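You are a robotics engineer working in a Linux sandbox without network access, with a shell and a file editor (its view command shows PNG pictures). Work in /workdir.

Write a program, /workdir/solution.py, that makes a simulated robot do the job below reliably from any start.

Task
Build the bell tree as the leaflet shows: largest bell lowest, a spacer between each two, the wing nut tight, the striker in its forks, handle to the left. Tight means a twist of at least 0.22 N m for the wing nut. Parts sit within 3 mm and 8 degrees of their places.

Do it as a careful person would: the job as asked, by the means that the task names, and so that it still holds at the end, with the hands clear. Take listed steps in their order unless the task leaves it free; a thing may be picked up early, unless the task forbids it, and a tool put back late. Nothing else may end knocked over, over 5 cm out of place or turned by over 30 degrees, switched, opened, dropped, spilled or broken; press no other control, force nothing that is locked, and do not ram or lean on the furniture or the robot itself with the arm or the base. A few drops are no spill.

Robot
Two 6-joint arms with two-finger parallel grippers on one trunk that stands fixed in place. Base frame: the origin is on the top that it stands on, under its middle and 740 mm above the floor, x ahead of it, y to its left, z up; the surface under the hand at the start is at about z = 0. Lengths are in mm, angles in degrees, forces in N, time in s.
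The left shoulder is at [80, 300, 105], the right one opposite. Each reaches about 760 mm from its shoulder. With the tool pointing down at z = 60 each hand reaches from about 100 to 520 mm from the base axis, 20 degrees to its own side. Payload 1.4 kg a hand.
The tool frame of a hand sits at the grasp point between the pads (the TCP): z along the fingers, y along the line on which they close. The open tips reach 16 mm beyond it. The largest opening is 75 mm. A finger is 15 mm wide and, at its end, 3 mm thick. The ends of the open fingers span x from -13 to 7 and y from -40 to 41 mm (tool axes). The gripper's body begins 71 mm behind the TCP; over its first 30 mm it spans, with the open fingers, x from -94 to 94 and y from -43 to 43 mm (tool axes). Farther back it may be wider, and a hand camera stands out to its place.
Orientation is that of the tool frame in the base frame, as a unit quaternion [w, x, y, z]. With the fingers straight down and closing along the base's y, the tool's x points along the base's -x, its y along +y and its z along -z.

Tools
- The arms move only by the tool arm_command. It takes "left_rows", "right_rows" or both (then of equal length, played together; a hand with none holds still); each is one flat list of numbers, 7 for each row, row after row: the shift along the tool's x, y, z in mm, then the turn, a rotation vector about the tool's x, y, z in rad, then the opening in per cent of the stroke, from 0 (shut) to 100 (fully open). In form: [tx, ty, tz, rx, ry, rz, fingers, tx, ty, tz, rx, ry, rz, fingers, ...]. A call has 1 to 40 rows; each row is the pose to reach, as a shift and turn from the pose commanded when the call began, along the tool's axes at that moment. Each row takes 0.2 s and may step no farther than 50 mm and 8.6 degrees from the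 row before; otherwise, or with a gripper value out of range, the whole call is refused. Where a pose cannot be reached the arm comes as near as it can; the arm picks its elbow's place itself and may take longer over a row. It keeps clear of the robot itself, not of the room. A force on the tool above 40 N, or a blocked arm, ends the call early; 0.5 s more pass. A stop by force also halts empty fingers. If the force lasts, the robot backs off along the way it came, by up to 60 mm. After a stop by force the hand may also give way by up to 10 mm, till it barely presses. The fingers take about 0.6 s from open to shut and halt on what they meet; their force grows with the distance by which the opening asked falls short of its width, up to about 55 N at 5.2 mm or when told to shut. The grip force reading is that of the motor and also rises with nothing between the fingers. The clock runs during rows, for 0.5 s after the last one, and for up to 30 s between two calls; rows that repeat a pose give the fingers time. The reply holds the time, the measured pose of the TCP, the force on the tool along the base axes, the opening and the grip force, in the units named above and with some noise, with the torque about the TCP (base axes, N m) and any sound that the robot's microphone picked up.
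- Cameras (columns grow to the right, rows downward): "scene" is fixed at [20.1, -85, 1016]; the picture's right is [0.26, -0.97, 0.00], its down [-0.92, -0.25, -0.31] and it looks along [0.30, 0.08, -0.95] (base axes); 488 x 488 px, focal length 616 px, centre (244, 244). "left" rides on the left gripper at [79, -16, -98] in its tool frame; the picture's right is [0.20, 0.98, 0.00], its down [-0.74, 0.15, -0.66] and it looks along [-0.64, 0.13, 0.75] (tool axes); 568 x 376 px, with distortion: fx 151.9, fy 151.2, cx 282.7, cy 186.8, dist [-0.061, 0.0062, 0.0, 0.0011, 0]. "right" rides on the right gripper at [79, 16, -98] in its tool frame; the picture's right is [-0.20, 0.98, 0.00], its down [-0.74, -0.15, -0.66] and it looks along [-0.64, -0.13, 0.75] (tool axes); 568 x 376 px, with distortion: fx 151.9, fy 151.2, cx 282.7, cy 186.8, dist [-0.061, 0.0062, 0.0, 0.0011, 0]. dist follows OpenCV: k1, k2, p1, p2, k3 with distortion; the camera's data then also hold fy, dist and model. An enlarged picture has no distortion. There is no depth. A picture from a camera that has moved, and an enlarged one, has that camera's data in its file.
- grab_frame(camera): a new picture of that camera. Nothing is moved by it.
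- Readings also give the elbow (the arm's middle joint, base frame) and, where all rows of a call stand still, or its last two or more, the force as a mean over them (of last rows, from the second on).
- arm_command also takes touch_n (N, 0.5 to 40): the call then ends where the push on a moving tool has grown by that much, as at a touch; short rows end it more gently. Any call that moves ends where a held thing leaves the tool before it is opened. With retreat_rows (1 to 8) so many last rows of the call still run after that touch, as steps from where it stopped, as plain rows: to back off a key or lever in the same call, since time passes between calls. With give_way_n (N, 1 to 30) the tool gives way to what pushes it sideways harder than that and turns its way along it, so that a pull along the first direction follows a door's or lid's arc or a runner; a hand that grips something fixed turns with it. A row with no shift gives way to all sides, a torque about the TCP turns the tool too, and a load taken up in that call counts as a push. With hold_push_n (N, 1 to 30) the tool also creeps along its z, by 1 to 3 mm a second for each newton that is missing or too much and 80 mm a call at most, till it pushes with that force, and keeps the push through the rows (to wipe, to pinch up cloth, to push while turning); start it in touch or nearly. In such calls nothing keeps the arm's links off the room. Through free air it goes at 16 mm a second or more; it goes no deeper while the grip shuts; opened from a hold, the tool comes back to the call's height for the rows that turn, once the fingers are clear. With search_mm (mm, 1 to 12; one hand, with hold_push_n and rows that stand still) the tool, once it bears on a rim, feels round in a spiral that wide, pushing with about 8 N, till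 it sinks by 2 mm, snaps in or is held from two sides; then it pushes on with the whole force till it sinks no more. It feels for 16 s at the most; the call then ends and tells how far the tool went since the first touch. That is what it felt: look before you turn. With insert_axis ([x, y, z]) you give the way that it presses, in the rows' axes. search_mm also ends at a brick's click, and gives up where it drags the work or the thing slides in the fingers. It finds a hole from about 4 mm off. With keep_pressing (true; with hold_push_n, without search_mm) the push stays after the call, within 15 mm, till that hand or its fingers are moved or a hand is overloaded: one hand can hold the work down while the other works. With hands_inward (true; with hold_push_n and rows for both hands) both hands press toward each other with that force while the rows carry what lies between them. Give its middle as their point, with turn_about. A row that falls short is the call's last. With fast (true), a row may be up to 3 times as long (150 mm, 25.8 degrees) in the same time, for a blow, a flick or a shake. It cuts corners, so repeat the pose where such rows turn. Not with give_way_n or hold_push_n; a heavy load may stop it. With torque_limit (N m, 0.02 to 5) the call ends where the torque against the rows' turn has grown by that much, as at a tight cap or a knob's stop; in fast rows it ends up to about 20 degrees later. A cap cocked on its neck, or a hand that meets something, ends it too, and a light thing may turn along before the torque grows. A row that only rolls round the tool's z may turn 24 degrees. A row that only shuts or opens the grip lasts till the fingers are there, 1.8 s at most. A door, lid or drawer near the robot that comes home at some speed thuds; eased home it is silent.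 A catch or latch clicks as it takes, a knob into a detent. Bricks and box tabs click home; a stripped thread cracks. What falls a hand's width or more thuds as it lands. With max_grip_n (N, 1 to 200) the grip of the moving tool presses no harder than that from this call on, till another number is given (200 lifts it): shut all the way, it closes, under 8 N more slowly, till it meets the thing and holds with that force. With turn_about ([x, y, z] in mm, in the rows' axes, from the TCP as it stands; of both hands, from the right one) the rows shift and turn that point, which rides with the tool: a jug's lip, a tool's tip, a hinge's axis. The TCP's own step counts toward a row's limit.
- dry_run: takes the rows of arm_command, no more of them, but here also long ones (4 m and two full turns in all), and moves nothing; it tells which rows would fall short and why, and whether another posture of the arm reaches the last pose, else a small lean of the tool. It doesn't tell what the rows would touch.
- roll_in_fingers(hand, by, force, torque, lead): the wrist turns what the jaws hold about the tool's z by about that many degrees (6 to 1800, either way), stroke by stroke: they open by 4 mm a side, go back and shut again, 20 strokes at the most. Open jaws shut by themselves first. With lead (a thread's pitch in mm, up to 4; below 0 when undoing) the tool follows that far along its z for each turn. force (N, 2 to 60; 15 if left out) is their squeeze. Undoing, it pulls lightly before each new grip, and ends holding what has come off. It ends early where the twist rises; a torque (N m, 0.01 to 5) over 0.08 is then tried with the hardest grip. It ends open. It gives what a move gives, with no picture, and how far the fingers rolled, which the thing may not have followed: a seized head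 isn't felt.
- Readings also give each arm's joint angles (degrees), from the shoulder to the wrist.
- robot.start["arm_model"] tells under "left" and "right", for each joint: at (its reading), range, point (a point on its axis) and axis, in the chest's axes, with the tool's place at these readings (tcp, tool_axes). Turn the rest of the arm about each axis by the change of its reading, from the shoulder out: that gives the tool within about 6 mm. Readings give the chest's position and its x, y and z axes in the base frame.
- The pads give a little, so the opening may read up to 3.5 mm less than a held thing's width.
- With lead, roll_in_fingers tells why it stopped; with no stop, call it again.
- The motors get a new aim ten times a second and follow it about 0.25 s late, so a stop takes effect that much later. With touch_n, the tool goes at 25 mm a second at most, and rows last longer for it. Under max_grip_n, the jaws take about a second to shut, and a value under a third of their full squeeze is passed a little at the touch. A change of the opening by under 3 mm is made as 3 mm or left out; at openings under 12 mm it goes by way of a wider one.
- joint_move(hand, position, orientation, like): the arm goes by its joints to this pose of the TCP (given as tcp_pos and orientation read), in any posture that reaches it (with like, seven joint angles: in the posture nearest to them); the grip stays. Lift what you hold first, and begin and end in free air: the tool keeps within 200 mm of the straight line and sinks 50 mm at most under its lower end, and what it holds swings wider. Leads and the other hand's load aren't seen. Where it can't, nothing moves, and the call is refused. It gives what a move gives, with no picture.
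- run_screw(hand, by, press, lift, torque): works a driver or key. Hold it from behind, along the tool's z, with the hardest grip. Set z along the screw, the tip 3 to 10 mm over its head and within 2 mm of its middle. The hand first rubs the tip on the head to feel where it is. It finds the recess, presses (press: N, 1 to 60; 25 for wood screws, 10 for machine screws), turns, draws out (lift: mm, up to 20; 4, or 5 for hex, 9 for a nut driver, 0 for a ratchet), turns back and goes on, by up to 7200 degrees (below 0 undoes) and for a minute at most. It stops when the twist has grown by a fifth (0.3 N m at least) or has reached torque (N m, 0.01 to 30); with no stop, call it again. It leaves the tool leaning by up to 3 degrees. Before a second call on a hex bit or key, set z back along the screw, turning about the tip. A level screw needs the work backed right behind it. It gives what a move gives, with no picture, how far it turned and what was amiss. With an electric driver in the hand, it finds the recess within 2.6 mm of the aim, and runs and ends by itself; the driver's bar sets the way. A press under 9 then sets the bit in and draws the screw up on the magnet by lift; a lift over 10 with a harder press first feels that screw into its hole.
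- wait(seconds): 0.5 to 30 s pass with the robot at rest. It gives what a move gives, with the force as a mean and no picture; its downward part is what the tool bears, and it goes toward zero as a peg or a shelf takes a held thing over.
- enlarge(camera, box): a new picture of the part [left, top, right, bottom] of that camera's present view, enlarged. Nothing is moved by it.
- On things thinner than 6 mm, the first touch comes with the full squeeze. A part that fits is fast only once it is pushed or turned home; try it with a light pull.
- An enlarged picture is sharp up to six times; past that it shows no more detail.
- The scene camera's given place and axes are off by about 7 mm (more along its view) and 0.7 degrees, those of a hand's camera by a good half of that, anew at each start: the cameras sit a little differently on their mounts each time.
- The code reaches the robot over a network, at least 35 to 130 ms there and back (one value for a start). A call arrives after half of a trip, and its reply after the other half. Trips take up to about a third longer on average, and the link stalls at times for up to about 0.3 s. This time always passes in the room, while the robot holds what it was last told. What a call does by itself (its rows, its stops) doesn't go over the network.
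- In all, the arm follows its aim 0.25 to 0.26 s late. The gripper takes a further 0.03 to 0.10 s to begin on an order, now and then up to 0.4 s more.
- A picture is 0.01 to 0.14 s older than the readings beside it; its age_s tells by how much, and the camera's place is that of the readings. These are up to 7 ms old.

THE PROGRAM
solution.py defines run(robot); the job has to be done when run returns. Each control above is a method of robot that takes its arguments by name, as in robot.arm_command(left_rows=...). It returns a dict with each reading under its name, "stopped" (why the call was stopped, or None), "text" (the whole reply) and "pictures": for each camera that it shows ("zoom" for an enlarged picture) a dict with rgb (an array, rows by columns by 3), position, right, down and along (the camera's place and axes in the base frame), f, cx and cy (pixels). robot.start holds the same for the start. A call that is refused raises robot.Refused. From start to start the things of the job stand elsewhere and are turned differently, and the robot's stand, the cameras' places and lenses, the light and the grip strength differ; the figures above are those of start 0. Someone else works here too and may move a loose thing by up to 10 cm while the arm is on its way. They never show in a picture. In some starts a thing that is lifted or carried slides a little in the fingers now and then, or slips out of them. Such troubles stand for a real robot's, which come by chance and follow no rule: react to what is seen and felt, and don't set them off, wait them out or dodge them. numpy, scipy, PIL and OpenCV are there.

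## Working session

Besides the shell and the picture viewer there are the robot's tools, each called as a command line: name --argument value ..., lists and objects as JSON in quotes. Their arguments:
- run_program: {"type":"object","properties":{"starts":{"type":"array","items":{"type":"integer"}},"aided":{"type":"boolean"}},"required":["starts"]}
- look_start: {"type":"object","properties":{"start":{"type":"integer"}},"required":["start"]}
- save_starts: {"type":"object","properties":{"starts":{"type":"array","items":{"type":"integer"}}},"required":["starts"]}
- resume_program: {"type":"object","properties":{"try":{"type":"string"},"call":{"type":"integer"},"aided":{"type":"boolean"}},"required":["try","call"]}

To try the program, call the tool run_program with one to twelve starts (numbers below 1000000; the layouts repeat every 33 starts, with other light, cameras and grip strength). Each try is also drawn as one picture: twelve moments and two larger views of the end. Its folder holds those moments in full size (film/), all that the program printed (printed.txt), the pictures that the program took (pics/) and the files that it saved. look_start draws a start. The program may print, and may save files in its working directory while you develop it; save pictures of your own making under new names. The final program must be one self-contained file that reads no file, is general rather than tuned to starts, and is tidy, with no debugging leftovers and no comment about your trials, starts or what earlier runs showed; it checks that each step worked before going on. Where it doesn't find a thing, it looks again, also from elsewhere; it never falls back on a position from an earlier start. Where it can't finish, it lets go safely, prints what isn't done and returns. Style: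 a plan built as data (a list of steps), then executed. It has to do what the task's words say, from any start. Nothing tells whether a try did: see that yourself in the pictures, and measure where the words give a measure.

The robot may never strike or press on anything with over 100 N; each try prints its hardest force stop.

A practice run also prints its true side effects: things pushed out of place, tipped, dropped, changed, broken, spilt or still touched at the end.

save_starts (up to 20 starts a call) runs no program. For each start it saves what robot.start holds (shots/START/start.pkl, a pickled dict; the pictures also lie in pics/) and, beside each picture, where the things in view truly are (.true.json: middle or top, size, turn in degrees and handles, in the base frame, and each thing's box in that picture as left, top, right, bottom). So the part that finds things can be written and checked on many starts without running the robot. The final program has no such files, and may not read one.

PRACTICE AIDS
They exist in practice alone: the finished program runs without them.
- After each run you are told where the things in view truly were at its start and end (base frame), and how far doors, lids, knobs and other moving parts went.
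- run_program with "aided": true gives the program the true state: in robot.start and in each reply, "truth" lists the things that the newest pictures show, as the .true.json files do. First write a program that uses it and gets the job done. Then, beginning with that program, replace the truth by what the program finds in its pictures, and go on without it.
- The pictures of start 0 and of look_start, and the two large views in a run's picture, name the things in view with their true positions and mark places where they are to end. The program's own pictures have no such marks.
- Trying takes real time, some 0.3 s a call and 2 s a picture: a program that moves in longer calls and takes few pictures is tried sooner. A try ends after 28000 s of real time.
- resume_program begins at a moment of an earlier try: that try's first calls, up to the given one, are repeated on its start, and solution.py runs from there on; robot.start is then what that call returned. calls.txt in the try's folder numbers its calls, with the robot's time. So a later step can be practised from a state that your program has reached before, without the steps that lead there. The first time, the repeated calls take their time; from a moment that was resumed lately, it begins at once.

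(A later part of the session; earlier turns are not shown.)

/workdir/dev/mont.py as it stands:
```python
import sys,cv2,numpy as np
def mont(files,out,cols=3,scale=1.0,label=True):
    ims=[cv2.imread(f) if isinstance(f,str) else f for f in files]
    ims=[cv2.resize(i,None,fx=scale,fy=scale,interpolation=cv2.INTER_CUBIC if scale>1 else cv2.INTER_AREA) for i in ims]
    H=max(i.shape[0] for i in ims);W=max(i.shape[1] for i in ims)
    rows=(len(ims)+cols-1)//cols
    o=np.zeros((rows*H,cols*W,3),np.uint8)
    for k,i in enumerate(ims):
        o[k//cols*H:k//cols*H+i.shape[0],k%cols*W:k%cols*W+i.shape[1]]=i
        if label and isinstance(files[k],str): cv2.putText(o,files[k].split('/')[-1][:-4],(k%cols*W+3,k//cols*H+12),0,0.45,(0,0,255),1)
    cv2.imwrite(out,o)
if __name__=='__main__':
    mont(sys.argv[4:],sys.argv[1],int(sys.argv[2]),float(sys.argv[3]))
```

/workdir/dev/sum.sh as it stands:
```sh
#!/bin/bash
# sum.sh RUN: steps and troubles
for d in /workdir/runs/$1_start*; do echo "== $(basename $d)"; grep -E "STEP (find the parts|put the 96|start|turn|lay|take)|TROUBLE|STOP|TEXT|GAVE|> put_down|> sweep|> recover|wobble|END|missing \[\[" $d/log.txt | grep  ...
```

```bash
cd /workdir && dev/sum.sh 049 | cut -c1-150
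```

```text
== 049_start139
37 65s STEP find the parts
61 98s STEP put the 96 mm bell on the rod
90 140s wobble -> None  
   (x5)
630 767s STEP start the wing nut on the thread
721 875s TROUBLE in enter the nut does not go on the rod 
770 933s STEP turn the wing nut tight
1028 1496s  STOP stopped in row 4 (right hand): the torque grew by the amount asked; the commanded pose is 
1034 1504s STEP lay the striker in its forks
1052 1527s > put_down right
1107 1599s STEP take the hands away
1108 1604s END cpu 274
== 049_start140
37 64s STEP find the parts
55 79s STEP put the 96 mm bell on the rod
88 128s wobble -> None  
   (x6)
605 732s  TEXT left hand out of reach, approached as far as the a rm can: row 2 (row 2: the arm would meet the robot's body; short
   (x2)
704 836s STEP start the wing nut on the thread
760 930s STEP turn the wing nut tight
783 983s  STOP stopped in row 37 (right hand): the torque grew by the amount asked; the commanded pose is
862 1152s  STOP stopped in row 40 (right hand): the torque grew by the amount asked; the commanded pose is
903 1235s  STOP stopped in row 39 (right hand): the torque grew by the amount asked; the commanded pose is
926 1274s  STOP stopped in row 24 (right hand): the torque grew by the amount asked; the commanded pose is
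952 1326s  STOP stopped in row 39 (right hand): the torque grew by the amount asked; the commanded pose is
1004 1428s  STOP stopped in row 26 (right hand): the torque grew by the amount asked; the commanded pose is
1014 1454s  STOP stopped in row 38 (right hand): the torque grew by the amount asked; the commanded pose is
1020 1462s STEP lay the striker in its forks
1031 1477s > put_down right
1136 1658s SURVEY 14 missing [[striker 0]] stand <[ 347.  -129.8    0. ] y-135 t0>
1179 1746s SURVEY 14 missing [[striker 0]] stand <[ 347.  -129.8    0. ] y-135 t0>
1221 1841s SURVEY 14 missing [[striker 0]] stand <[ 347.  -129.8    0. ] y-135 t0>
1262 1936s SURVEY 14 missing [[striker 0]] stand <[ 347.  -129.8    0. ] y-135 t0>
1307 2036s SURVEY 14 missing [[striker 0]] stand <[ 347.  -129.8    0. ] y-135 t0>
1311 2042s GAVE UP the striker is not found
1312 2045s END cpu 322
== 049_start141
38 70s STEP find the parts
66 114s STEP put the 96 mm bell on the rod
171 266s wobble -> None  
   (x4)
704 871s TROUBLE in enter the spacer does not go on the rod 
780 944s STEP start the wing nut on the thread
847 1033s STEP turn the wing nut tight
1020 1379s  STOP stopped in row 26 (left hand): the torque grew by the amount asked; the commanded pose is 
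1071 1483s  STOP stopped in row 24 (left hand): the torque grew by the amount asked; the commanded pose is 
1123 1572s  STOP stopped in row 4 (left hand): the torque grew by the amount asked; the commanded pose is n
1128 1578s STEP lay the striker in its forks
1218 1682s STEP take the hands away
1219 1686s END cpu 500
== 049_start142
37 65s STEP find the parts
65 105s STEP put the 96 mm bell on the rod
109 161s wobble -> None  
   (x6)
658 786s STEP start the wing nut on the thread
698 834s STEP turn the wing nut tight
721 878s  STOP stopped in row 4 (right hand): the torque grew by the amount asked; the commanded pose is 
809 1057s  STOP stopped in row 7 (right hand): the torque grew by the amount asked; the commanded pose is 
872 1170s  STOP stopped in row 10 (right hand): the torque grew by the amount asked; the commanded pose is
995 1384s  STOP stopped in row 6 (right hand): the torque grew by the amount asked; the commanded pose is 
1062 1497s  STOP stopped in row 5 (right hand): the torque grew by the amount asked; the commanded pose is 
1076 1516s STEP lay the striker in its forks
1167 1618s STEP take the hands away
1168 1623s END cpu 260
== 049_start143
39 68s STEP find the parts
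60 92s STEP put the 96 mm bell on the rod
98 146s wobble -> None  
165 282s SURVEY 14 missing [[bell 96]] stand <[235.6  -0.7   0. ] y-105 t0>
208 397s SURVEY 14 missing [[bell 96]] stand <[235.6  -0.7   0. ] y-105 t0>
251 513s SURVEY 14 missing [[bell 96]] stand <[235.6  -0.7   0. ] y-105 t0>
294 614s SURVEY 14 missing [[bell 96]] stand <[235.6  -0.7   0. ] y-105 t0>
334 713s SURVEY 14 missing [[bell 96]] stand <[235.6  -0.7   0. ] y-105 t0>
338 718s GAVE UP the bell is not found
339 720s END cpu 162
== 049_start144
37 71s STEP find the parts
57 92s STEP put the 96 mm bell on the rod
152 222s wobble -> None  
   (x3)
264 389s  STOP stopped in row 5 (right hand): the held thing left the tool; the commanded pose is now the
264 389s TROUBLE in enter the right arm was stopped on its way 
302 438s wobble -> None  
   (x4)
534 708s > put_down left
579 770s wobble -> None  
   (x2)
640 840s STEP start the wing nut on the thread
714 933s STEP turn the wing nut tight
838 1203s  STOP stopped in row 24 (left hand): the torque grew by the amount asked; the commanded pose is 
   (x2)
951 1418s  STOP stopped in row 21 (left hand): the torque grew by the amount asked; the commanded pose is 
976 1464s  STOP stopped in row 10 (left hand): the torque grew by the amount asked; the commanded pose is 
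986 1477s STEP lay the striker in its forks
1054 1557s STEP take the hands away
1055 1563s END cpu 279
== 049_start146
42 73s STEP find the parts
60 89s STEP put the 96 mm bell on the rod
100 142s wobble -> None  
   (x7)
610 761s STEP start the wing nut on the thread
655 813s STEP turn the wing nut tight
670 833s  STOP stopped in row 5 (right hand): the torque grew by the amount asked; the commanded pose is 
772 1056s  STOP stopped in row 27 (right hand): the torque grew by the amount asked; the commanded pose is
   (x2)
908 1340s  STOP stopped in row 18 (right hand): the torque grew by the amount asked; the commanded pose is
926 1378s  STOP stopped in row 40 (right hand): the torque grew by the amount asked; the commanded pose is
931 1384s STEP lay the striker in its forks
977 1436s STEP take the hands away
978 1442s END cpu 237
== 049_start147
39 64s STEP find the parts
67 105s STEP put the 96 mm bell on the rod
127 177s wobble -> None  
   (x3)
301 413s  STOP stopped in row 5 (right hand): the held thing left the tool; the commanded pose is now the
301 413s TROUBLE in take the right hand was stopped 0.99/197 1.00/203
475 595s wobble -> None  
   (x3)
659 800s STEP start the wing nut on the thread
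677 823s > put_down left
754 915s STEP turn the wing nut tight
927 1283s  STOP stopped in row 40 (right hand): the torque grew by the amount asked; the commanded pose is
1007 1442s  STOP stopped in row 35 (right hand): the torque grew by the amount asked; the commanded pose is
1013 1450s STEP lay the striker in its forks
1061 1504s STEP take the hands away
1062 1509s END cpu 261
== 049_start148
40 69s STEP find the parts
60 92s STEP put the 96 mm bell on the rod
123 170s wobble -> None  
   (x3)
498 646s  TEXT right hand out of reach, approached as far as the  arm can: row 1 (row 1: the arm would meet the robot's body; shor
   (x6)
506 653s  TEXT right hand out of reach, approached as far as the  arm can: row 2 (row 2: the arm would meet the robot's body; shor
508 654s  TEXT right hand out of reach, approached as far as the  arm can: row 1 (row 1: the arm would meet the robot's body; shor
   (x20)
542 681s TROUBLE in take the right hand does not get to the spacer 1.00/77 1.00/72
697 844s > put_down left
787 970s wobble -> None  
794 975s STEP start the wing nut on the thread
863 1077s STEP turn the wing nut tight
918 1196s  STOP stopped in row 6 (left hand): the torque grew by the amount asked; the commanded pose is n
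942 1246s  STOP stopped in row 26 (left hand): the torque grew by the amount asked; the commanded pose is 
955 1273s  STOP stopped in row 40 (left hand): the torque grew by the amount asked; the commanded pose is 
968 1290s  STOP stopped in row 7 (left hand): the torque grew by the amount asked; the commanded pose is n
983 1318s  STOP stopped in row 22 (left hand): the torque grew by the amount asked; the commanded pose is 
1009 1369s  STOP stopped in row 40 (left hand): the torque grew by the amount asked; the commanded pose is 
1049 1450s  STOP stopped in row 28 (left hand): the torque grew by the amount asked; the commanded pose is 
1075 1497s  STOP stopped in row 24 (left hand): the torque grew by the amount asked; the commanded pose is 
1090 1526s  STOP stopped in row 26 (left hand): the torque grew by the amount asked; the commanded pose is 
1101 1548s  STOP stopped in row 28 (left hand): the torque grew by the amount asked; the commanded pose is 
1117 1575s  STOP stopped in row 26 (left hand): the torque grew by the amount asked; the commanded pose is 
1149 1631s  STOP stopped in row 5 (left hand): the torque grew by the amount asked; the commanded pose is n
1167 1656s STEP lay the striker in its forks
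1219 1710s STEP take the hands away
1220 1715s END cpu 265
== 049_start149
37 69s STEP find the parts
57 88s STEP put the 96 mm bell on the rod
186 248s  STOP stopped in row 6 (left hand): the held thing left the tool; the commanded pose is now the 
186 248s TROUBLE in enter the left arm was stopped on its way 
483 616s wobble -> None  
   (x2)
598 750s STEP start the wing nut on the thread
654 810s STEP turn the wing nut tight
900 1325s  STOP stopped in row 15 (right hand): the torque grew by the amount asked; the commanded pose is
906 1333s STEP lay the striker in its forks
951 1377s STEP take the hands away
952 1382s END cpu 248
== 049_start150
37 69s STEP find the parts
58 90s STEP put the 96 mm bell on the rod
451 570s  STOP stopped in row 7 (right hand): the held thing left the tool; the commanded pose is now the
451 570s  TEXT heard: thud 
451 570s TROUBLE in enter the right arm was stopped on its way 
599 755s wobble -> None  
   (x2)
663 824s STEP start the wing nut on the thread
724 893s STEP turn the wing nut tight
741 924s  STOP stopped in row 5 (right hand): the torque grew by the amount asked; the commanded pose is 
757 961s  STOP stopped in row 32 (right hand): the torque grew by the amount asked; the commanded pose is
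772 989s  STOP stopped in row 12 (right hand): the torque grew by the amount asked; the commanded pose is
796 1040s  STOP stopped in row 13 (right hand): the torque grew by the amount asked; the commanded pose is
822 1089s  STOP stopped in row 9 (right hand): the torque grew by the amount asked; the commanded pose is 
890 1226s  STOP stopped in row 15 (right hand): the torque grew by the amount asked; the commanded pose is
971 1395s  STOP stopped in row 24 (right hand): the torque grew by the amount asked; the commanded pose is
997 1443s  STOP stopped in row 15 (right hand): the torque grew by the amount asked; the commanded pose is
1012 1470s  STOP stopped in row 6 (right hand): the torque grew by the amount asked; the commanded pose is 
1023 1485s STEP lay the striker in its forks
1064 1534s STEP take the hands away
1065 1539s END cpu 256
== 049_start151
49 79s STEP find the parts
80 126s STEP put the 96 mm bell on the rod
204 310s wobble -> None  
   (x4)
446 623s  STOP stopped in row 5 (right hand): the held thing left the tool; the commanded pose is now the
446 623s TROUBLE in take the right hand was stopped 0.97/212 0.91/200
512 706s wobble -> None  
536 730s > put_down left
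576 789s wobble -> None  
618 837s STEP start the wing nut on the thread
658 885s STEP turn the wing nut tight
722 1006s  STOP stopped in row 5 (left hand): the torque grew by the amount asked; the commanded pose is n
928 1372s  STOP stopped in row 6 (left hand): the torque grew by the amount asked; the commanded pose is n
   (x3)
1002 1489s  STOP stopped in row 4 (left hand): the torque grew by the amount asked; the commanded pose is n
1008 1497s  STOP stopped in row 5 (left hand): the torque grew by the amount asked; the commanded pose is n
   (x2)
1070 1596s STEP lay the striker in its forks
1083 1610s > put_down left
1132 1669s STEP take the hands away
1133 1673s END cpu 278
```

```bash
cd /workdir && cat src/i_bench.py
```

```text
# ---------------------------------------------------------------- the bench: what is where, and the way there

KIT = [('bell', width) for width in BELL_WIDTHS] + [('spacer', 0)] * 5 + [('nut', 0), ('striker', 0)]
ROD_TIP = ROD + Z * ROD_TOP
STAND_MARKS = np.vstack([block((-85, 85), (-68, 68), [7]), block([0], [ROD[1]], (60, 120, ROD_TOP))])


def level(pose):
    return Pose([*pose.p[:2], 0], rot_z(pose.yaw))


def adjust(sightings):
    """Fit the arms' errors to their sightings (arm, readings, pose from the tool) of the stand.

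    Gives the errors by arm, the stand's pose and the worst misfit.
    """
    arms, mark = list(dict.fromkeys(arm for arm, _, _ in sightings)), ROD + Z * 120
    homes = {arm: Pose([380, 290 * SIDE[arm.hand], 80], DOWN) for arm in arms}

    def unpack(x):
        return dict(zip(arms, np.split(x[3:], len(arms)))), Pose([*x[:2], 0], rot_z(x[2]))

    def misses(x):
        (errors, stand), out = unpack(x), []
        for arm, q, seen in sightings:
            found = true_pose(arm.hand, q, errors[arm]) @ seen
            out += [(found(mark) - stand(mark)) / 1.2, turn_of(found.R @ stand.R.T) / 0.3]
        for arm, home in homes.items():
            at_home = true_pose(arm.hand, joints_for(arm.hand, home), errors[arm])
            out += [errors[arm] / ERROR_SIZES, (at_home.p - home.p) / 4]
        return np.concatenate(out)

    arm, q, seen = sightings[-1]
    last = arm.place(q) @ seen
    result = least_squares(misses, np.concatenate([last.p[:2], [last.yaw], *(arm.errors for arm in arms)]))
    return *unpack(result.x), np.abs(result.fun[:6 * len(sightings)]).max()


class Bench:
    def __init__(self, robot):
        self.robot = robot
        self.arms = [Arm(robot, hand) for hand in SIDE]
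        self.posts = [p for arm in self.arms for p in (arm.pose.p, arm_base(arm.hand))]
        self.table = np.zeros((0, 3))
        self.leaflet, self.stand, self.parts, self.fitted = None, None, [], []
        self.random = np.random.RandomState(0)

    def other(self, arm):
        return next(other for other in self.arms if other is not arm)

    def solids(self, but=None, rod=True):
        solids = self.stand.solids(rod) if self.stand else [solid(Pose(), (400, 0), (900, 900), (0, ROD_TOP))]
        solids += leaflet_solids(self.leaflet) if self.leaflet else []
        return solids + [body for part in self.parts + self.fitted
                         if part is not but and part not in self.stand.stack for body in part.solids()]

    def fence(self):
        """The outline of the table that was seen, and of a margin round the robot and the things of the job."""
        margin = (np.array(self.posts)[:, None] + lathe([(120, 0)], 16)).reshape(-1, 3)
        return cv2.convexHull(np.float32(np.vstack([margin, self.table]))[:, :2].copy())[:, 0]

    def space(self, arm, opening=None, but=None, load=(), other=None, rod=True):
        opening = max(arm.opening, arm.asked_opening) if opening is None else opening
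        return Space(arm, other or self.other(arm), self.solids(but, rod), self.fence(), opening, load)

    @contextlib.contextmanager
    def supposing(self, part, pose):
        before, part.pose = part.pose, pose
        yield
        part.pose = before

    def travel(self, arm, pose, within=None):
        goal = arm.solve(pose)
        load = carried(arm.held, arm.part.balls()) if arm.part else ()
        space, route = self.space(arm, load=load), None
        for margin in (22, 18, 14, 10) if joint_room(goal) > 0 else ():
            route = route or space.route(goal, margin, self.random)
        if route is None:
            raise Trouble(f'the {arm.hand} arm finds no clear way')
        if not arm.follow([q for q in route[:-1] for _ in range(2)] + route[-1:], hold=2):
            raise Trouble(f'the {arm.hand} arm was stopped on its way')
        if within:
            arm.settle(pose, within)

    def park(self, arm):
        if pose_gap(arm.pose, parking(arm)) > 40:
            self.travel(arm, parking(arm))

    def look(self, arm, points, margin=1.15):
        view = arm.look(points, margin)
        return hide_robot(view, self.arms, view.depth(points).max())

    def overview(self, arm):
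        return hide_robot(arm.picture(), self.arms)

    def clarity(self, arm, sees, pose, points):
        """How well the camera would show some points from a pose of the hand, from 0 to 1."""
        eye = pose(arm.mount.p)
        distance = np.linalg.norm(points - eye, axis=1)
        clear = sees(pose.inverse()(points)) & (eye[2] - points[:, 2] > 0.45 * distance * (points[:, 2] < 40))
        if self.leaflet:
            line = points[:, None] + (eye - points[:, None]) * np.array([0.1, 0.25, 0.45, 0.7])[:, None]
            clear &= gaps_to(np.array(leaflet_solids(self.leaflet)), line).min((1, 2)) > 0
        for part in self.stand.stack[::2]:
            share = (part.pose.p[2] + 4 - points[:, 2:]) / (eye[2] - points[:, 2:])
            crossing = points + share * (eye - points) - part.pose.p
            clear &= (share[:, 0] < 0) | (np.linalg.norm(crossing, axis=1) > part.width / 2 + 3)
        return clear * np.clip(1.6 - distance / 400, 0, 1)

    def vantage(self, arm, points, weights=None, used=(), across=None):
        """A pose from which the camera shows the points well and that is unlike those used, and its merit.

        across is a direction along which the camera should not look.
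        """
        weights = np.ones(len(points)) if weights is None else weights
        weights = weights / weights.sum()
        space, sees, best = self.space(arm, other=parked(self.other(arm))), arm.sight(arm.opening), (None, 0.0)
        for target in points[self.random.choice(len(points), 400, p=weights)]:
            heading = bearing(target - arm_base(arm.hand)) + self.random.normal(0, 45)
            back, aside, height, lean = self.random.uniform([-40, -60, 110, 0], [260, 60, 300, 45])
            pose = Pose([*target[:2], height] - rot_z(heading) @ [back, aside, 0], aim(heading, lean))
            q = arm.solve(pose)
            if joint_room(q) > 4 and space.leeway(q) > (25 if arm.calibrated else 50):
                novelty = min([size(q - before) for before in used] + [45]) / 45
                merit = self.clarity(arm, sees, pose, points) @ weights * (0.5 + 0.5 * novelty)
                merit *= 1 if across is None else 1 - (unit(pose(arm.mount.p) - points.mean(0)) @ across) ** 2
                best = max(best, (pose, merit), key=lambda choice: choice[1])
        return best

    def view_from(self, arm, points, used, across=None):
        pose, merit = self.vantage(arm, points, used=used, across=across)
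        if merit < 0.15:
            raise Trouble(f'the {arm.hand} camera gets no view of the stand')
        self.park(self.other(arm))
        self.travel(arm, pose)
        used.append(arm.q)

    def raise_hands(self):
        for arm in self.arms:
            if arm.pose.p[2] < 220:
                path = arm.line(arm.pose, arm.pose.shifted(30 * Z)) or [arm.q]
                arm.follow(path + [path[-1] - [0, 28, 0, 0, 0, 0]])
            if not arm.follow([arm.solve(parking(arm))], hold=2):
                raise Trouble(f'the {arm.hand} arm does not come up')
            arm.grip(STROKE)

    def find_leaflet(self, views):
        """Set the leaflet's pose from pictures of the hands and a new one of the scene."""
        shape = self.robot.start['pictures']['scene']['rgb'].shape
        scene = self.robot.enlarge(camera='scene', box=[0, 0, *shape[1::-1]])['pictures']['zoom']
        self.leaflet = guess_leaflet([hide_robot(View(scene), self.arms), *views]) or self.leaflet
        self.posts += list(self.leaflet(block((-210, 210), [-20], [0]))) if self.leaflet else []

    def fit_stand(self, arm, guesses, doubt):
        """The stand as an arm's camera shows it near one of some poses, or None."""
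        view = self.look(arm, np.vstack([pose(STAND_MARKS) for pose in guesses]), 1.1 + doubt / 100)
        if arm.part:
            hide_part(view, arm.load(), 4)
        best = fit_far(view, self.stand or Stand(Pose()), guesses, doubt)
        return best if min(best.support, best.evenness) > 0.66 and best.count > 60 and best.pose.tilt < 12 else None

    def sight_stand(self, arm):
        """The stand's pose as an arm sees it, where it was or anywhere in view; None if it is not seen."""
        fit = None
        for doubt in (10, 30) if arm.calibrated else (20, 60):
            fit = fit or self.stand and self.fit_stand(arm, [self.stand.pose], doubt)
        guess = None if fit else guess_stand(self.overview(arm))
        if guess:
            fit = self.fit_stand(arm, [guess @ Pose(R=rot_z(yaw)) for yaw in (-4, 4, 176, 184)], 20)
        if not fit:
            return None
        self.stand = self.stand or Stand(Pose())
        self.stand.pose = level(fit.pose)
        self.posts += list(self.stand.pose(STAND_MARKS[:4]))
        return fit.pose

    def find_stand(self):
        self.find_leaflet([self.overview(arm) for arm in self.arms])
        for inward, arm in itertools.product((30, 0, 55, -12), self.arms):
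            pose = parking(arm).turned(rot_z(-inward * SIDE[arm.hand]), arm_base(arm.hand))
            if self.space(arm).room_at(pose) > 30:
                self.travel(arm, pose)
                if self.leaflet is None:
                    self.find_leaflet([self.overview(arm)])
                found = self.sight_stand(arm)
                if found:
                    return
                self.park(arm)
        raise Trouble('the stand is not found')

    def learn(self, sightings):
        """Take on the arms' errors and the stand's pose from those of some sightings that agree, and give these.

        One sighting that fits badly is left out; a gross misfit means that the stand was moved before the last.
        """
        misfit = adjust(sightings)[2]
        if misfit > 15:
            sightings = sightings[-1:]
        elif misfit > 4:
            sightings = min(itertools.combinations(sightings, len(sightings) - 1), key=lambda fewer: adjust(fewer)[2])
        errors, self.stand.pose, _ = adjust(sightings)
        for arm in errors:
            arm.errors = errors[arm]
        return list(sightings)

    def calibrate(self, arm):
        """Learn where an arm's camera and fingers truly are, from its fingertips and five views of the stand."""
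        sightings, used, tips = [], [], False
        while len(sightings) < 5 and len(used) < 11:
            self.view_from(arm, self.stand.pose(STAND_MARKS), used)
            tips = tips or arm.find_fingertips()
            seen = tips and self.sight_stand(arm)
            if seen:
                sightings = self.learn(sightings + [(arm, arm.q, arm.pose.inverse() @ seen)])
        arm.calibrated = len(sightings) >= 4
        return sightings * arm.calibrated

    def calibrate_arms(self):
        sightings, places = [], []
        for arm in sorted(self.arms, key=lambda arm: -size(arm_base(arm.hand) - self.stand.pose.p)):
            with contextlib.suppress(Trouble):
                sightings += self.calibrate(arm)
                places += [self.stand.pose] * arm.calibrated
        if not places:
            raise Trouble('neither camera shows the stand well enough')
        if len(places) == 2 and pose_gap(*places) < 22 and adjust(sightings)[2] < 6:
            self.learn(sightings)

    def workers(self):
        return [arm for arm in self.arms if arm.calibrated]

    def inspect(self, arm, guesses, doubt):
        """Which of some guessed parts an arm's camera shows, up to doubt mm from its place, or None."""
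        first = guesses[0]
        around = block(*[(-doubt, doubt)] * 2, [0])
        view = self.look(arm, (np.vstack([part.pose(part.points[::9]) for part in guesses])[:, None] + around).reshape(-1, 3))
        distance = size(first.pose(first.middle) - view.pose.p)
        for part in self.parts + self.fitted:
            if size(part.pose.p - first.pose.p) > 25 and size(part.pose(part.middle) - view.pose.p) < distance:
                view.hide(part.pose(part.points))
        return recognise(view, guesses, doubt)

    def sight_held(self, arm):
        """Set a held part's pose in the hand by a picture; tells whether the picture shows it."""
        view = self.look(arm, arm.load().world(), 1.3)
        view.pose = arm.mount
        fit = refit(view, arm.part.at(arm.held), (2.5, 0.5, 2.5, 1.5, 5, 1.5), arm.grasp.point)
        if fit.support > 0.6:
            arm.held = fit.pose
        return fit.support > 0.6

    def sight_near(self, arm, points):
        """The stand's pose as an arm sees it from near by, with a close look at some points of it; or None."""
        pose = self.stand.pose
        views = [self.look(arm, pose(STAND_MARKS), 1.2), self.look(arm, pose(points), 1.4)]
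        for view in views if arm.part else []:
            hide_part(view, arm.load(), 3)
        fit = fit_near(views, self.stand)
        if fit.support < 0.62 or fit.count < 50:
            return None
        self.stand.pose = level(fit.pose)
        return fit.pose

    def sight_fitted(self, arm, part, places, slack, support=0.55):
        """The pose at which an arm sees a part that should be near one of some places in the stand's frame; or None."""
        points = np.vstack([place(part.points) for place in places])
        stand = self.sight_near(arm, points) or self.sight_stand(arm)
        if stand is None:
            return None
        view = self.look(arm, stand(points), 1.3)
        view.pose = stand.inverse() @ view.pose
        if part.kind == 'striker' and view.pose.p[1] > FORK_Y:
            for piece in self.stand.shape():
                if piece.layer > 1:
                    view.hide(piece.points)
        plain = copy.copy(part)
        plain.shape = [Piece(piece.points, 'any' if part.kind == 'bell' else piece.edge) for piece in part.shape if piece.layer == 0]
        fit, place = max(((refit(view, plain.at(place), slack, part.middle), place) for place in places),
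                         key=lambda pair: pair[0].support)
        near = size(fit.pose(part.middle) - place(part.middle)) < 1.5 * max(slack[:3]) + 0.5
        return stand @ fit.pose if fit.support > support and fit.count > 20 and near else None

    def missing(self):
        kit = list(KIT)
        for part in self.parts + self.fitted:
            if (part.kind, part.width) in kit:
                kit.remove((part.kind, part.width))
        return kit

    def scan(self, arm):
        """Add to the known parts the missing ones that an arm's camera shows."""
        view = self.overview(arm)
        self.table = np.vstack([self.table, table_points(view)])
        for piece in self.stand.shape():
            view.hide(self.stand.pose(piece.points), 3)
        if self.leaflet:
            view.hide(self.leaflet(LEAFLET_CORNERS), 1)
        for kind in ('bell', 'striker', 'spacer', 'nut'):
            for part in self.parts + self.fitted:
                view.hide(part.pose(part.points), 3)
            for guesses in guess_parts(view, kind)[:8 if kind != 'nut' else 4] if kind in dict(self.missing()) else []:
                part = self.inspect(arm, guesses, 12) if kind in dict(self.missing()) else None
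                if part and all(size(part.pose(part.middle) - known.pose(known.middle)) > 17 for known in self.parts):
                    self.parts = [known for known in self.parts if kind == 'spacer' or str(known) != str(part)] + [part]
                    self.posts += [part.pose(end) for end in (part.points.min(0), part.points.max(0))]
        return view

    def survey(self, near=None, enough=None):
        """Look about from one place after another till no part is missing, beginning near a point."""
        enough = enough or (lambda: not self.missing())
        cells = block(np.arange(80, 800, 40), np.arange(-620, 540, 40), [0])
        cells = cells[np.min([np.linalg.norm(cells - arm_base(hand), axis=1) for hand in SIDE], 0) < 760]
        if self.leaflet:
            local = self.leaflet.inverse()(cells)
            cells = cells[local[:, 1] < np.where(np.abs(local[:, 0]) < 220, 0, 130)]
        distance = np.linalg.norm(cells - (self.stand.pose.p if near is None else near), axis=1)
        weights = np.exp(-(distance / (380 if near is None else 120)) ** 2) + 0.01
        views, used = [], {arm: [] for arm in self.arms}
        while not enough() and len(views) < 14:
            arm, (pose, merit) = max(((arm, self.vantage(arm, cells, weights, used[arm])) for arm in self.workers()),
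                                     key=lambda choice: choice[1][1])
            if pose is None:
                break
            self.park(self.other(arm))
            self.travel(arm, pose)
            used[arm].append(arm.q)
            views.append(self.scan(arm))
            weights = weights * (1 - 0.92 * self.clarity(arm, arm.sight(arm.opening), arm.pose, cells))
        return views

    def find_parts(self):
        self.find_leaflet(self.survey())


def parking(arm):
    return Pose(arm_base(arm.hand) + [210, 0, 165], aim(0, 30))


def parked(arm):
    """The arm as it will stand when it is out of the way."""
    ghost = copy.copy(arm)
    ghost.q = arm.solve(parking(arm))
    return ghost


def fit_far(view, stand, guesses, doubt):
    """Fit the stand by its plate first, and once more by all but its plate, whose shadow may mislead."""
    def fit(pieces, pose, reaches):
        return fit_outline([view], pieces, pose, [doubt] * 3 + [min(doubt / 6, 5)] * 3, anchor=20 * Z, reaches=reaches)

    shape, fits = stand.shape(), []
    for guess in guesses:
        pose = slide_outline(view, shape[:1], guess, doubt * view.f / max(view.depth(guess.p), 100))
        pose = fit([piece for piece in shape if piece.layer < 3], pose, (12, 8, 6, 4, 3)).pose
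        fits.append(fit(shape, pose, (6, 4, 3, 2, 2)))
        fits.append(fit(shape, fit(shape[1:], fits[-1].pose, (8, 5, 3)).pose, (3, 2, 2)))
    return max(fits, key=lambda fit: fit.evenness * fit.count)


def fit_near(views, stand):
    pose, shape = stand.pose, stand.shape()
    slack, anchor = (6, 6, 6, 0.7, 0.7, 2), ROD + 90 * Z
    start = slide_outline(views[0], shape, pose, 12 * views[0].f / size(pose(anchor) - views[0].pose.p))
    rough = fit_outline(views[:1], shape, Pose(start(anchor) - pose.R @ anchor, pose.R), slack, pose, anchor, (9, 6, 4, 3))
    return fit_outline(views, shape, rough.pose, slack, pose, anchor, (8, 5, 3, 2, 2))


def hide_part(view, part, margin=2):
    for piece in part.shape:
        view.hide(part.pose(piece.points), margin)


def coarse_copy(view, part):
    span = size(np.ptp(view.project(part.world()), axis=0))
    return view.shrunk(max(span / (110 if part.kind in ('nut', 'spacer') else 250), 1))


def refit(view, part, slack, anchor):
    """Fit a part that is known to be near its pose."""
    rough = fit_outline([coarse_copy(view, part)], part.shape, part.pose, slack, anchor=anchor, reaches=(12, 8, 5, 3, 2.5))
    return fit_outline([view], part.shape, rough.pose, slack, part.pose, anchor, reaches=(5, 3, 2, 2))


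def fit_resting(view, coarse, part, doubt):
    """Fit a part that rests on the table up to doubt mm from its place, first in a coarser copy of the view."""
    middle, eye = part.pose(part.middle), view.pose.p
    outer = [piece for piece in part.shape if piece.layer == 0]
    start, reaches = part.pose, (4, 3, 2)
    if doubt:
        slid = slide_outline(coarse, outer, part.pose, doubt * coarse.f / view.depth(middle))(part.middle)
        start = part.pose.shifted(eye + (slid - eye) * (middle - eye)[2] / min((slid - eye)[2], -1.0) - middle)
        reaches = (14, 9, 6, 4, 2.5)
    rough = fit_outline([coarse], part.shape, start, resting_slack(part), anchor=part.middle, reaches=reaches)
    return fit_outline([view], part.shape, rough.pose, resting_slack(part), start, part.middle, reaches=(5, 3, 2, 2))


def resting_slack(part):
    tilt = 0.7 if part.upright else 3.0
    return 8, 8, 4, tilt, tilt, 0.01 if part.upright and part.kind in ('bell', 'spacer') else 15.0


def recognise(view, guesses, doubt):
    """The guessed part whose outline a picture shows best, at its fitted pose; None if it shows none."""
    first, known = guesses[0], len(guesses) == 1
    coarse = coarse_copy(view, first)
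    if first.kind == 'nut':
        guesses, doubt = guess_nut(view, first.pose(first.middle), doubt + 6), 0
    elif known:
        guesses = [first.at(first.pose.shifted(height * Z)) for height in (0, 6, -6)]
    best, best_merit = None, 0.0
    for part in guesses:
        fit = fit_resting(view, coarse, part, doubt)
        whole = view.within(view.project(fit.pose(part.points))).mean()
        pieces = [fit.shares.get(piece, 0) for piece in part.shape if piece.layer == 0][:1 if part.kind == 'bell' else 3]
        lifted = abs(fit.pose(part.middle)[2] - part.pose(part.middle)[2])
        if known and part.kind == 'striker':
            whole, pieces, lifted = min(whole / 0.4, 1), sorted(pieces)[1:], lifted / 2
        merit = (fit.support + np.mean(pieces)) / 2 * min(fit.count / 25, 1) * whole - lifted / 80
        if merit > best_merit:
            best, best_merit = part.at(fit.pose), merit
        if merit > 0.9:
            break
    if best_merit < 0.66:
        return None
    return best.at(best.pose @ Pose(R=rot_z(180))) if best.kind == 'nut' and best.pose.R[:, 0] @ first.pose.R[:, 0] < 0 else best
```

```bash
cd /workdir && awk '$1>=1015 && $1<=1140' runs/049_start140/log.txt | cut -c1-210 | head -120
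```

```text
1016 1456s  twist 0.44 h -20.5 op 14.70
1017 1457s  twist 0.49 h -23.7 op 14.70
1017 1457s turn_nut -> True  
1020 1462s move z206 off [ 0.7 -2.  -0.6] 0.6 deg op 61.90 F [-0.7 -2.5 -1.6]
1020 1462s STEP lay the striker in its forks
1020 1462s > take striker<[ 436.4 -365.9    7.1] y-60 t1> right lean 5 turned 0 bank 0 at [-76.  -0.  -0.]
1022 1469s   inspect -> striker<[ 431.9 -366.1    8.6] y-60 t0> 0.97/114 
1022 1469s  confirm right striker<[ 431.9 -366.1    8.6] y-60 t0> -> True  
1023 1470s  move z26 off [-0.1  0.8  2. ] 0.4 deg op 33.90 F [0.8 0.7 0.9]
1024 1470s  refit striker moved [-0.3  0.7  0.1] turn [0.2 0.1 0.1] 0.97/111
1025 1472s  move z10 off [-0.6  0.2 -0.3] 0.5 deg op 33.90 F [0.3 0.2 1.4]
1026 1472s  refit striker moved [-0.3  0.7  0.7] turn [ 0.   0.1 -0.1] 0.94/112
1028 1474s  move z5 off [-0.  -0.3 -0.5] 0.3 deg op 33.90 F [0.  0.1 1.2]
1030 1477s  move z50 off [-0.1 -0.1 -1.8] 0.9 deg op 15.70 F [-0.7  0.4 -2. ]
1031 1477s   refit striker moved [-1.7  0.3  0.2] turn [-0.1 -0.3 -0.5] 1.00/43
1031 1477s  sight_held -> True 0.97/111 0.94/112 1.00/43 
1031 1477s > put_down right
1034 1488s  move z14 off [-0.  -1.4  0.3] 0.5 deg op 15.70 F [ 0.3 -0.3  0.7]
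1035 1489s  move z-4 off [ 0.8 -0.6  6.9] 0.6 deg op 15.70 seat [112.4 157.7   9.5] F [ 0.3 -1.4  7.1]
1038 1493s  move z47 off [-0.4 -2.8  0.2] 0.4 deg op 33.60 F [-0.2 -0.3 -2. ]
1039 1493s   inspect -> striker<[ 392.1 -330.8    9.4] y84 t0> 0.97/112 
1039 1493s  confirm right striker<[ 392.1 -330.8    9.4] y84 t0> -> True  
1039 1493s > take striker<[ 392.1 -330.8    9.4] y84 t0> right lean 20 turned 180 bank 0 at [0. 0. 0.]
1042 1502s   inspect -> striker<[ 391.2 -329.4    8.8] y84 t0> 0.98/116 
1042 1502s  confirm right striker<[ 391.2 -329.4    8.8] y84 t0> -> True  
1045 1506s  move z27 off [ 0.9  0.4 -1. ] 0.3 deg op 23.40 F [-0.1 -0.5 -0.9]
1046 1506s  refit striker moved [ 0.4 -0.1  0.8] turn [ 0.3  0.  -0. ] 0.98/105
1053 1513s  move z12 off [-1.2 -1.1 -1.8] 0.8 deg op 23.40 F [ 3.   0.1 -0.8]
1054 1513s  refit striker moved [-0.4  0.7  0.2] turn [0.1 0.1 0.1] 0.95/102
1061 1521s  move z6 off [-0.7  0.3 -1. ] 0.3 deg op 23.40 F [1.8 0.1 0.4]
1063 1524s  move z51 off [-0.4 -0.9 -3.9] 0.5 deg op 4.50 F [ 0.4 -0.5 -1.5]
1064 1524s   refit striker moved [-0.4  0.4 -0.2] turn [ 0.7 -0.7 -0.1] 1.00/87
1064 1524s  sight_held -> True 0.98/105 0.95/102 1.00/87 
1067 1532s  refit striker moved [-0.2  0.  -0.9] turn [ 0.3 -0.3 -0. ] 0.63/55
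1067 1532s sight_held -> True 0.63/55 
1069 1532s sight_near -> <[ 345.5 -128.5    2. ] y-134 t0> 0.93/668 0.93/668 
1069 1532s  seat [ 8.  64.3 75.1]
1071 1536s move z45 off [ 1.3 -0.5  0.4] 0.3 deg op 4.50 F [0.6 0.1 0.4]
1072 1536s  refit striker moved [-0.1  0.1 -0.8] turn [ 0.4 -0.2 -0.2] 0.89/78
1072 1536s sight_held -> True 0.89/78 
1074 1536s sight_near -> <[ 346.5 -128.3    2.1] y-134 t0> 0.85/584 0.85/584 
1074 1536s  seat [ 8.3 66.2 49.1]
1078 1542s move z36 off [ 0.1  0.6 -0.4] 0.3 deg op 4.50 F [1.7 1.6 0. ]
1079 1543s move z29 off [ 0.9 -0.1  2. ] 0.2 deg op 4.50 seat [ -8.2 -66.   37. ] F [-1.7  1.3  4.3]
1084 1549s move z70 off [-1.3 -1.6 -3.2] 0.7 deg op 15.40 F [ 1.  -1.4 -1.8]
1087 1553s  sight_near -> <[ 347.  -129.8    1.2] y-135 t0> 0.91/592 0.91/592 
1088 1553s sight_fitted -> <[317.7 -85.6  34. ] y-134 t11> 0.86/146 
1088 1553s > recover
1092 1559s > take striker<[317.7 -85.6  34. ] y-134 t11> right lean 20 turned 180 bank 0 at [-76.  -0.  -0.]
1094 1562s   inspect -> None 0.70/33 
1094 1562s  confirm right striker<[317.7 -85.6  34. ] y-134 t11> -> False  
1096 1571s > scan left
1097 1571s scan -> view  
1099 1578s > scan right
1100 1578s scan -> view  
1102 1585s > scan left
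1103 1585s scan -> view  
1105 1592s > scan right
1106 1592s scan -> view  
1108 1600s > scan left
1109 1600s scan -> view  
1111 1608s > scan right
1112 1608s scan -> view  
1113 1613s > scan right
1114 1613s scan -> view  
1115 1619s > scan right
1117 1619s  inspect -> None 0.33/44 
1117 1619s scan -> view  
1119 1626s > scan left
1120 1626s scan -> view  
1122 1631s > scan right
1123 1631s scan -> view  
1125 1636s > scan left
1126 1636s scan -> view  
1128 1642s > scan right
1129 1642s scan -> view  
1131 1650s > scan left
1132 1650s scan -> view  
1134 1658s > scan right
1136 1658s  inspect -> None 0.38/76 
1136 1658s scan -> view  
1136 1658s SURVEY 14 missing [[striker 0]] stand <[ 347.  -129.8    0. ] y-135 t0>
1136 1658s > recover
```

```bash
cd /workdir && awk '$1>=39 && $1<=166' runs/049_start143/log.txt | cut -c1-210 | head -150
```

```text
39 68s  fit_stand -> fit<[232.2   3.1   1. ] y-104 t1> 0.76/170 0.76/170 0.79/100 
39 68s  adjust 5 misfit 1.4 <[234.    1.3   0. ] y-105 t0>
39 68s  adjust 5 misfit 1.4 <[234.    1.3   0. ] y-105 t0>
39 68s calibrate -> [[right [ 46.  -11.1 104.8  63.3  70.8 -38. ] <[  4.7  11.8 188. ] y15 t152>] [right [ 70.2 -10.1 107.5  59.8 102.9  34.4] <[  0.1  -0.3 168.3] y-44 t154>] [right [ 46.2 -21.9 120.7  50.9  7
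39 68s adjust 10 misfit 1.4 <[234.8  -0.6   0. ] y-105 t0>
39 68s adjust 10 misfit 1.4 <[234.8  -0.6   0. ] y-105 t0>
39 68s adjust 10 misfit 1.4 <[234.8  -0.6   0. ] y-105 t0>
39 68s STEP find the parts
40 77s > scan right
42 77s  inspect -> 80 mm bell<[ 314.7 -307.    -0.8] y0 t1> 0.95/143 
43 77s  inspect -> 64 mm bell<[ 468.  -269.7   -1.2] y-0 t0> 0.98/92 
44 77s  inspect -> 56 mm bell<[ 327.3 -158.3   -0.1] y-0 t0> 0.96/100 
45 77s  inspect -> 96 mm bell<[ 433.  -139.2   -1.2] y0 t0> 0.92/97 
46 77s  inspect -> striker<[ 152.6 -218.6    7. ] y-81 t0> 0.91/140 
47 77s  inspect -> spacer<[216.3 210.5  -0.7] y0 t0> 1.00/44 
48 77s  inspect -> spacer<[273.6 223.3  -0.9] y0 t0> 1.00/36 
49 77s  inspect -> spacer<[351.6  -1.9  -0.3] y-0 t0> 1.00/33 
50 77s  inspect -> spacer<[328.1 229.2  -0.7] y-0 t0> 1.00/31 
51 77s  inspect -> spacer<[349.7 143.5  -1. ] y0 t0> 1.00/31 
52 77s  inspect -> nut<[285.6 152.7   0.6] y73 t0> 0.82/50 
52 77s scan -> view  cpu 3
54 88s > scan left
56 88s  inspect -> 72 mm bell<[444.8 129.3  -3.1] y-0 t1> 0.97/86 
56 88s scan -> view  
57 92s > scan left
59 92s  inspect -> 88 mm bell<[492.1 312.6  -1.4] y-0 t1> 0.90/77 
59 92s scan -> view  
59 92s SURVEY 3 missing [] stand <[234.8  -0.6   0. ] y-105 t0>
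60 92s guess_leaflet -> <[535. -60.   0.] y-83 t0>  
60 92s STEP put the 96 mm bell on the rod
60 92s > take 96 mm bell<[ 433.  -139.2   -1.2] y0 t0> right lean 35 turned 0 bank 0 at [ 0.   0.  30.5]
66 110s   inspect -> 96 mm bell<[ 432.  -138.5    0.7] y0 t0> 0.89/137 
66 110s  confirm right 96 mm bell<[ 432.  -138.5    0.7] y0 t0> -> True  
68 112s  move z54 off [1.3 1.  0.9] 0.6 deg op 38.00 F [ 0.2 -0.6  2. ]
69 112s  refit bell moved [-1.3  1.9 -0.9] turn [-0.1  0.1 -0. ] 0.84/163
70 114s  move z36 off [-1.1 -1.3 -0.1] 0.2 deg op 38.00 F [ 1.  -0.3  1.5]
71 114s  refit bell moved [0.4 0.2 0.5] turn [ 0.  -0.1  0. ] 0.84/169
78 121s  move z31 off [1.3 0.8 0.7] 0.4 deg op 38.00 F [1.6 1.2 1.1]
80 124s  move z76 off [-4.4 -2.6 -7.9] 1.9 deg op 19.20 F [-1.   0.4 -3.7]
81 124s   refit bell moved [-0.6 -0.3 -0.3] turn [-0.  -0.2  0.1] 0.72/152
81 124s  sight_held -> True 0.84/163 0.84/169 0.72/152 
81 124s > enter right 37.59
85 130s   refit bell moved [-0.1 -0.   0.1] turn [-0.1  0.  -0.2] 0.79/168
85 130s  sight_held -> True 0.79/168 
87 130s  sight_near -> <[235.1  -0.5   0.8] y-105 t0> 0.91/364 0.91/364 
87 130s   seat [  1.2   2.7 221.3]
93 138s  move z189 off [-0.  -0.1  0.4] 0.3 deg op 19.20 F [ 0.1 -0.2 -0.4]
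95 138s  sight_near -> <[235.6  -0.7  -0.3] y-105 t0> 0.91/209 0.89/244 
95 138s   seat [ -0.1  -0.7 183.5]
96 140s  move z174 off [ 0.9 -0.4  0.4] 0.3 deg op 19.20 seat [  0.1   0.2 168.2] F [ 1.   1.7 -0.2]
96 140s  FEEL bell right h38 lean 35 [0 0] -> [  0.9  -0.4 168.4] calls 9
96 140s enter -> <[235.6  -0.7  -0.3] y-105 t0>  cpu 2
97 142s move z151 off [ 0.7  0.6 21.7] 2.9 deg op 19.20 seat [ -0.7  -0.5 165.7] F [-1.3 -1.8  7.7]
98 146s wobble -> None  
99 147s move z142 off [0.5 0.1 0.1] 0.4 deg op 19.20 seat [  0.   -0.3 135.5] F [ 2.7  2.4 -0.4]
100 149s move z118 off [0.9 0.1 0.9] 0.3 deg op 19.20 seat [ -0.4   0.  112.4] F [1.9 2.9 0. ]
101 150s move z95 off [1.  0.6 2.1] 0.3 deg op 19.20 seat [-0.8 -0.2 90.5] F [1.1 0.  0.2]
102 151s move z88 off [0.7 0.9 1.8] 0.2 deg op 19.20 seat [-0.8 -0.6 83.5] F [ 0.1 -0.2  0. ]
104 154s move z128 off [6.1 2.8 7.7] 2.3 deg op 35.20 F [ 0.3 -0.6 -1.9]
106 154s  sight_near -> None 0.67/172 0.60/364 
107 154s  fit_stand -> None 0.71/181 0.77/112 
108 154s  fit_stand -> None 0.74/160 0.79/99 
109 154s  guess_stand view -> <[250.    7.2   0. ] y72 t0>  
110 154s  fit_stand -> None 0.72/169 0.79/107 
110 154s sight_fitted -> None  cpu 3
113 162s  sight_near -> None 0.61/390 0.61/390 
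114 162s  fit_stand -> None 0.64/159 0.59/88 
115 162s  fit_stand -> None 0.61/130 0.60/75 
116 162s  guess_stand view -> <[244.    6.7   0. ] y79 t0>  
117 162s  fit_stand -> None 0.62/142 0.59/82 
117 162s sight_fitted -> None  cpu 3
120 170s  sight_near -> None 0.49/295 0.49/295 
121 170s  fit_stand -> None 0.53/117 0.34/41 
122 170s  fit_stand -> None 0.55/102 0.34/35 
123 170s  guess_stand view -> <[230.5  10.6   0. ] y72 t0>  
124 170s  fit_stand -> None 0.56/123 0.37/46 
124 170s sight_fitted -> None  cpu 3
124 170s > recover
130 188s > scan left
131 188s scan -> view  
133 198s > scan right
134 198s scan -> view  
136 206s > scan left
137 206s scan -> view  
138 210s > scan left
139 210s scan -> view  
141 217s > scan right
142 217s scan -> view  
144 226s > scan left
145 226s scan -> view  
147 235s > scan left
148 235s scan -> view  
150 244s > scan right
151 244s scan -> view  
152 248s > scan right
153 248s scan -> view  
154 254s > scan right
155 254s scan -> view  
156 259s > scan right
157 259s scan -> view  
159 265s > scan left
160 265s scan -> view  
162 274s > scan right
163 274s scan -> view  
164 282s > scan right
165 282s scan -> view  
165 282s SURVEY 14 missing [[bell 96]] stand <[235.6  -0.7   0. ] y-105 t0>
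165 282s > recover
```

```bash
cd /workdir && python3 dev/mont.py /tmp/m.png 3 0.9 $(find runs/049_start143 -maxdepth 1 -name 'd0110*' -o -maxdepth 1 -name 'd0117*' -o -maxdepth 1 -name 'd0124*' | sort | head -12) && find runs/049_start143 -maxdepth 1 -name 'd0110*' -o -maxdepth 1 -name 'd0117*' -o -maxdepth 1 -name 'd0124*' | sort
```

```text
runs/049_start143/d0110_041_fit_stand.jpg
runs/049_start143/d0117_046_fit_stand.jpg
runs/049_start143/d0124_051_fit_stand.jpg
```

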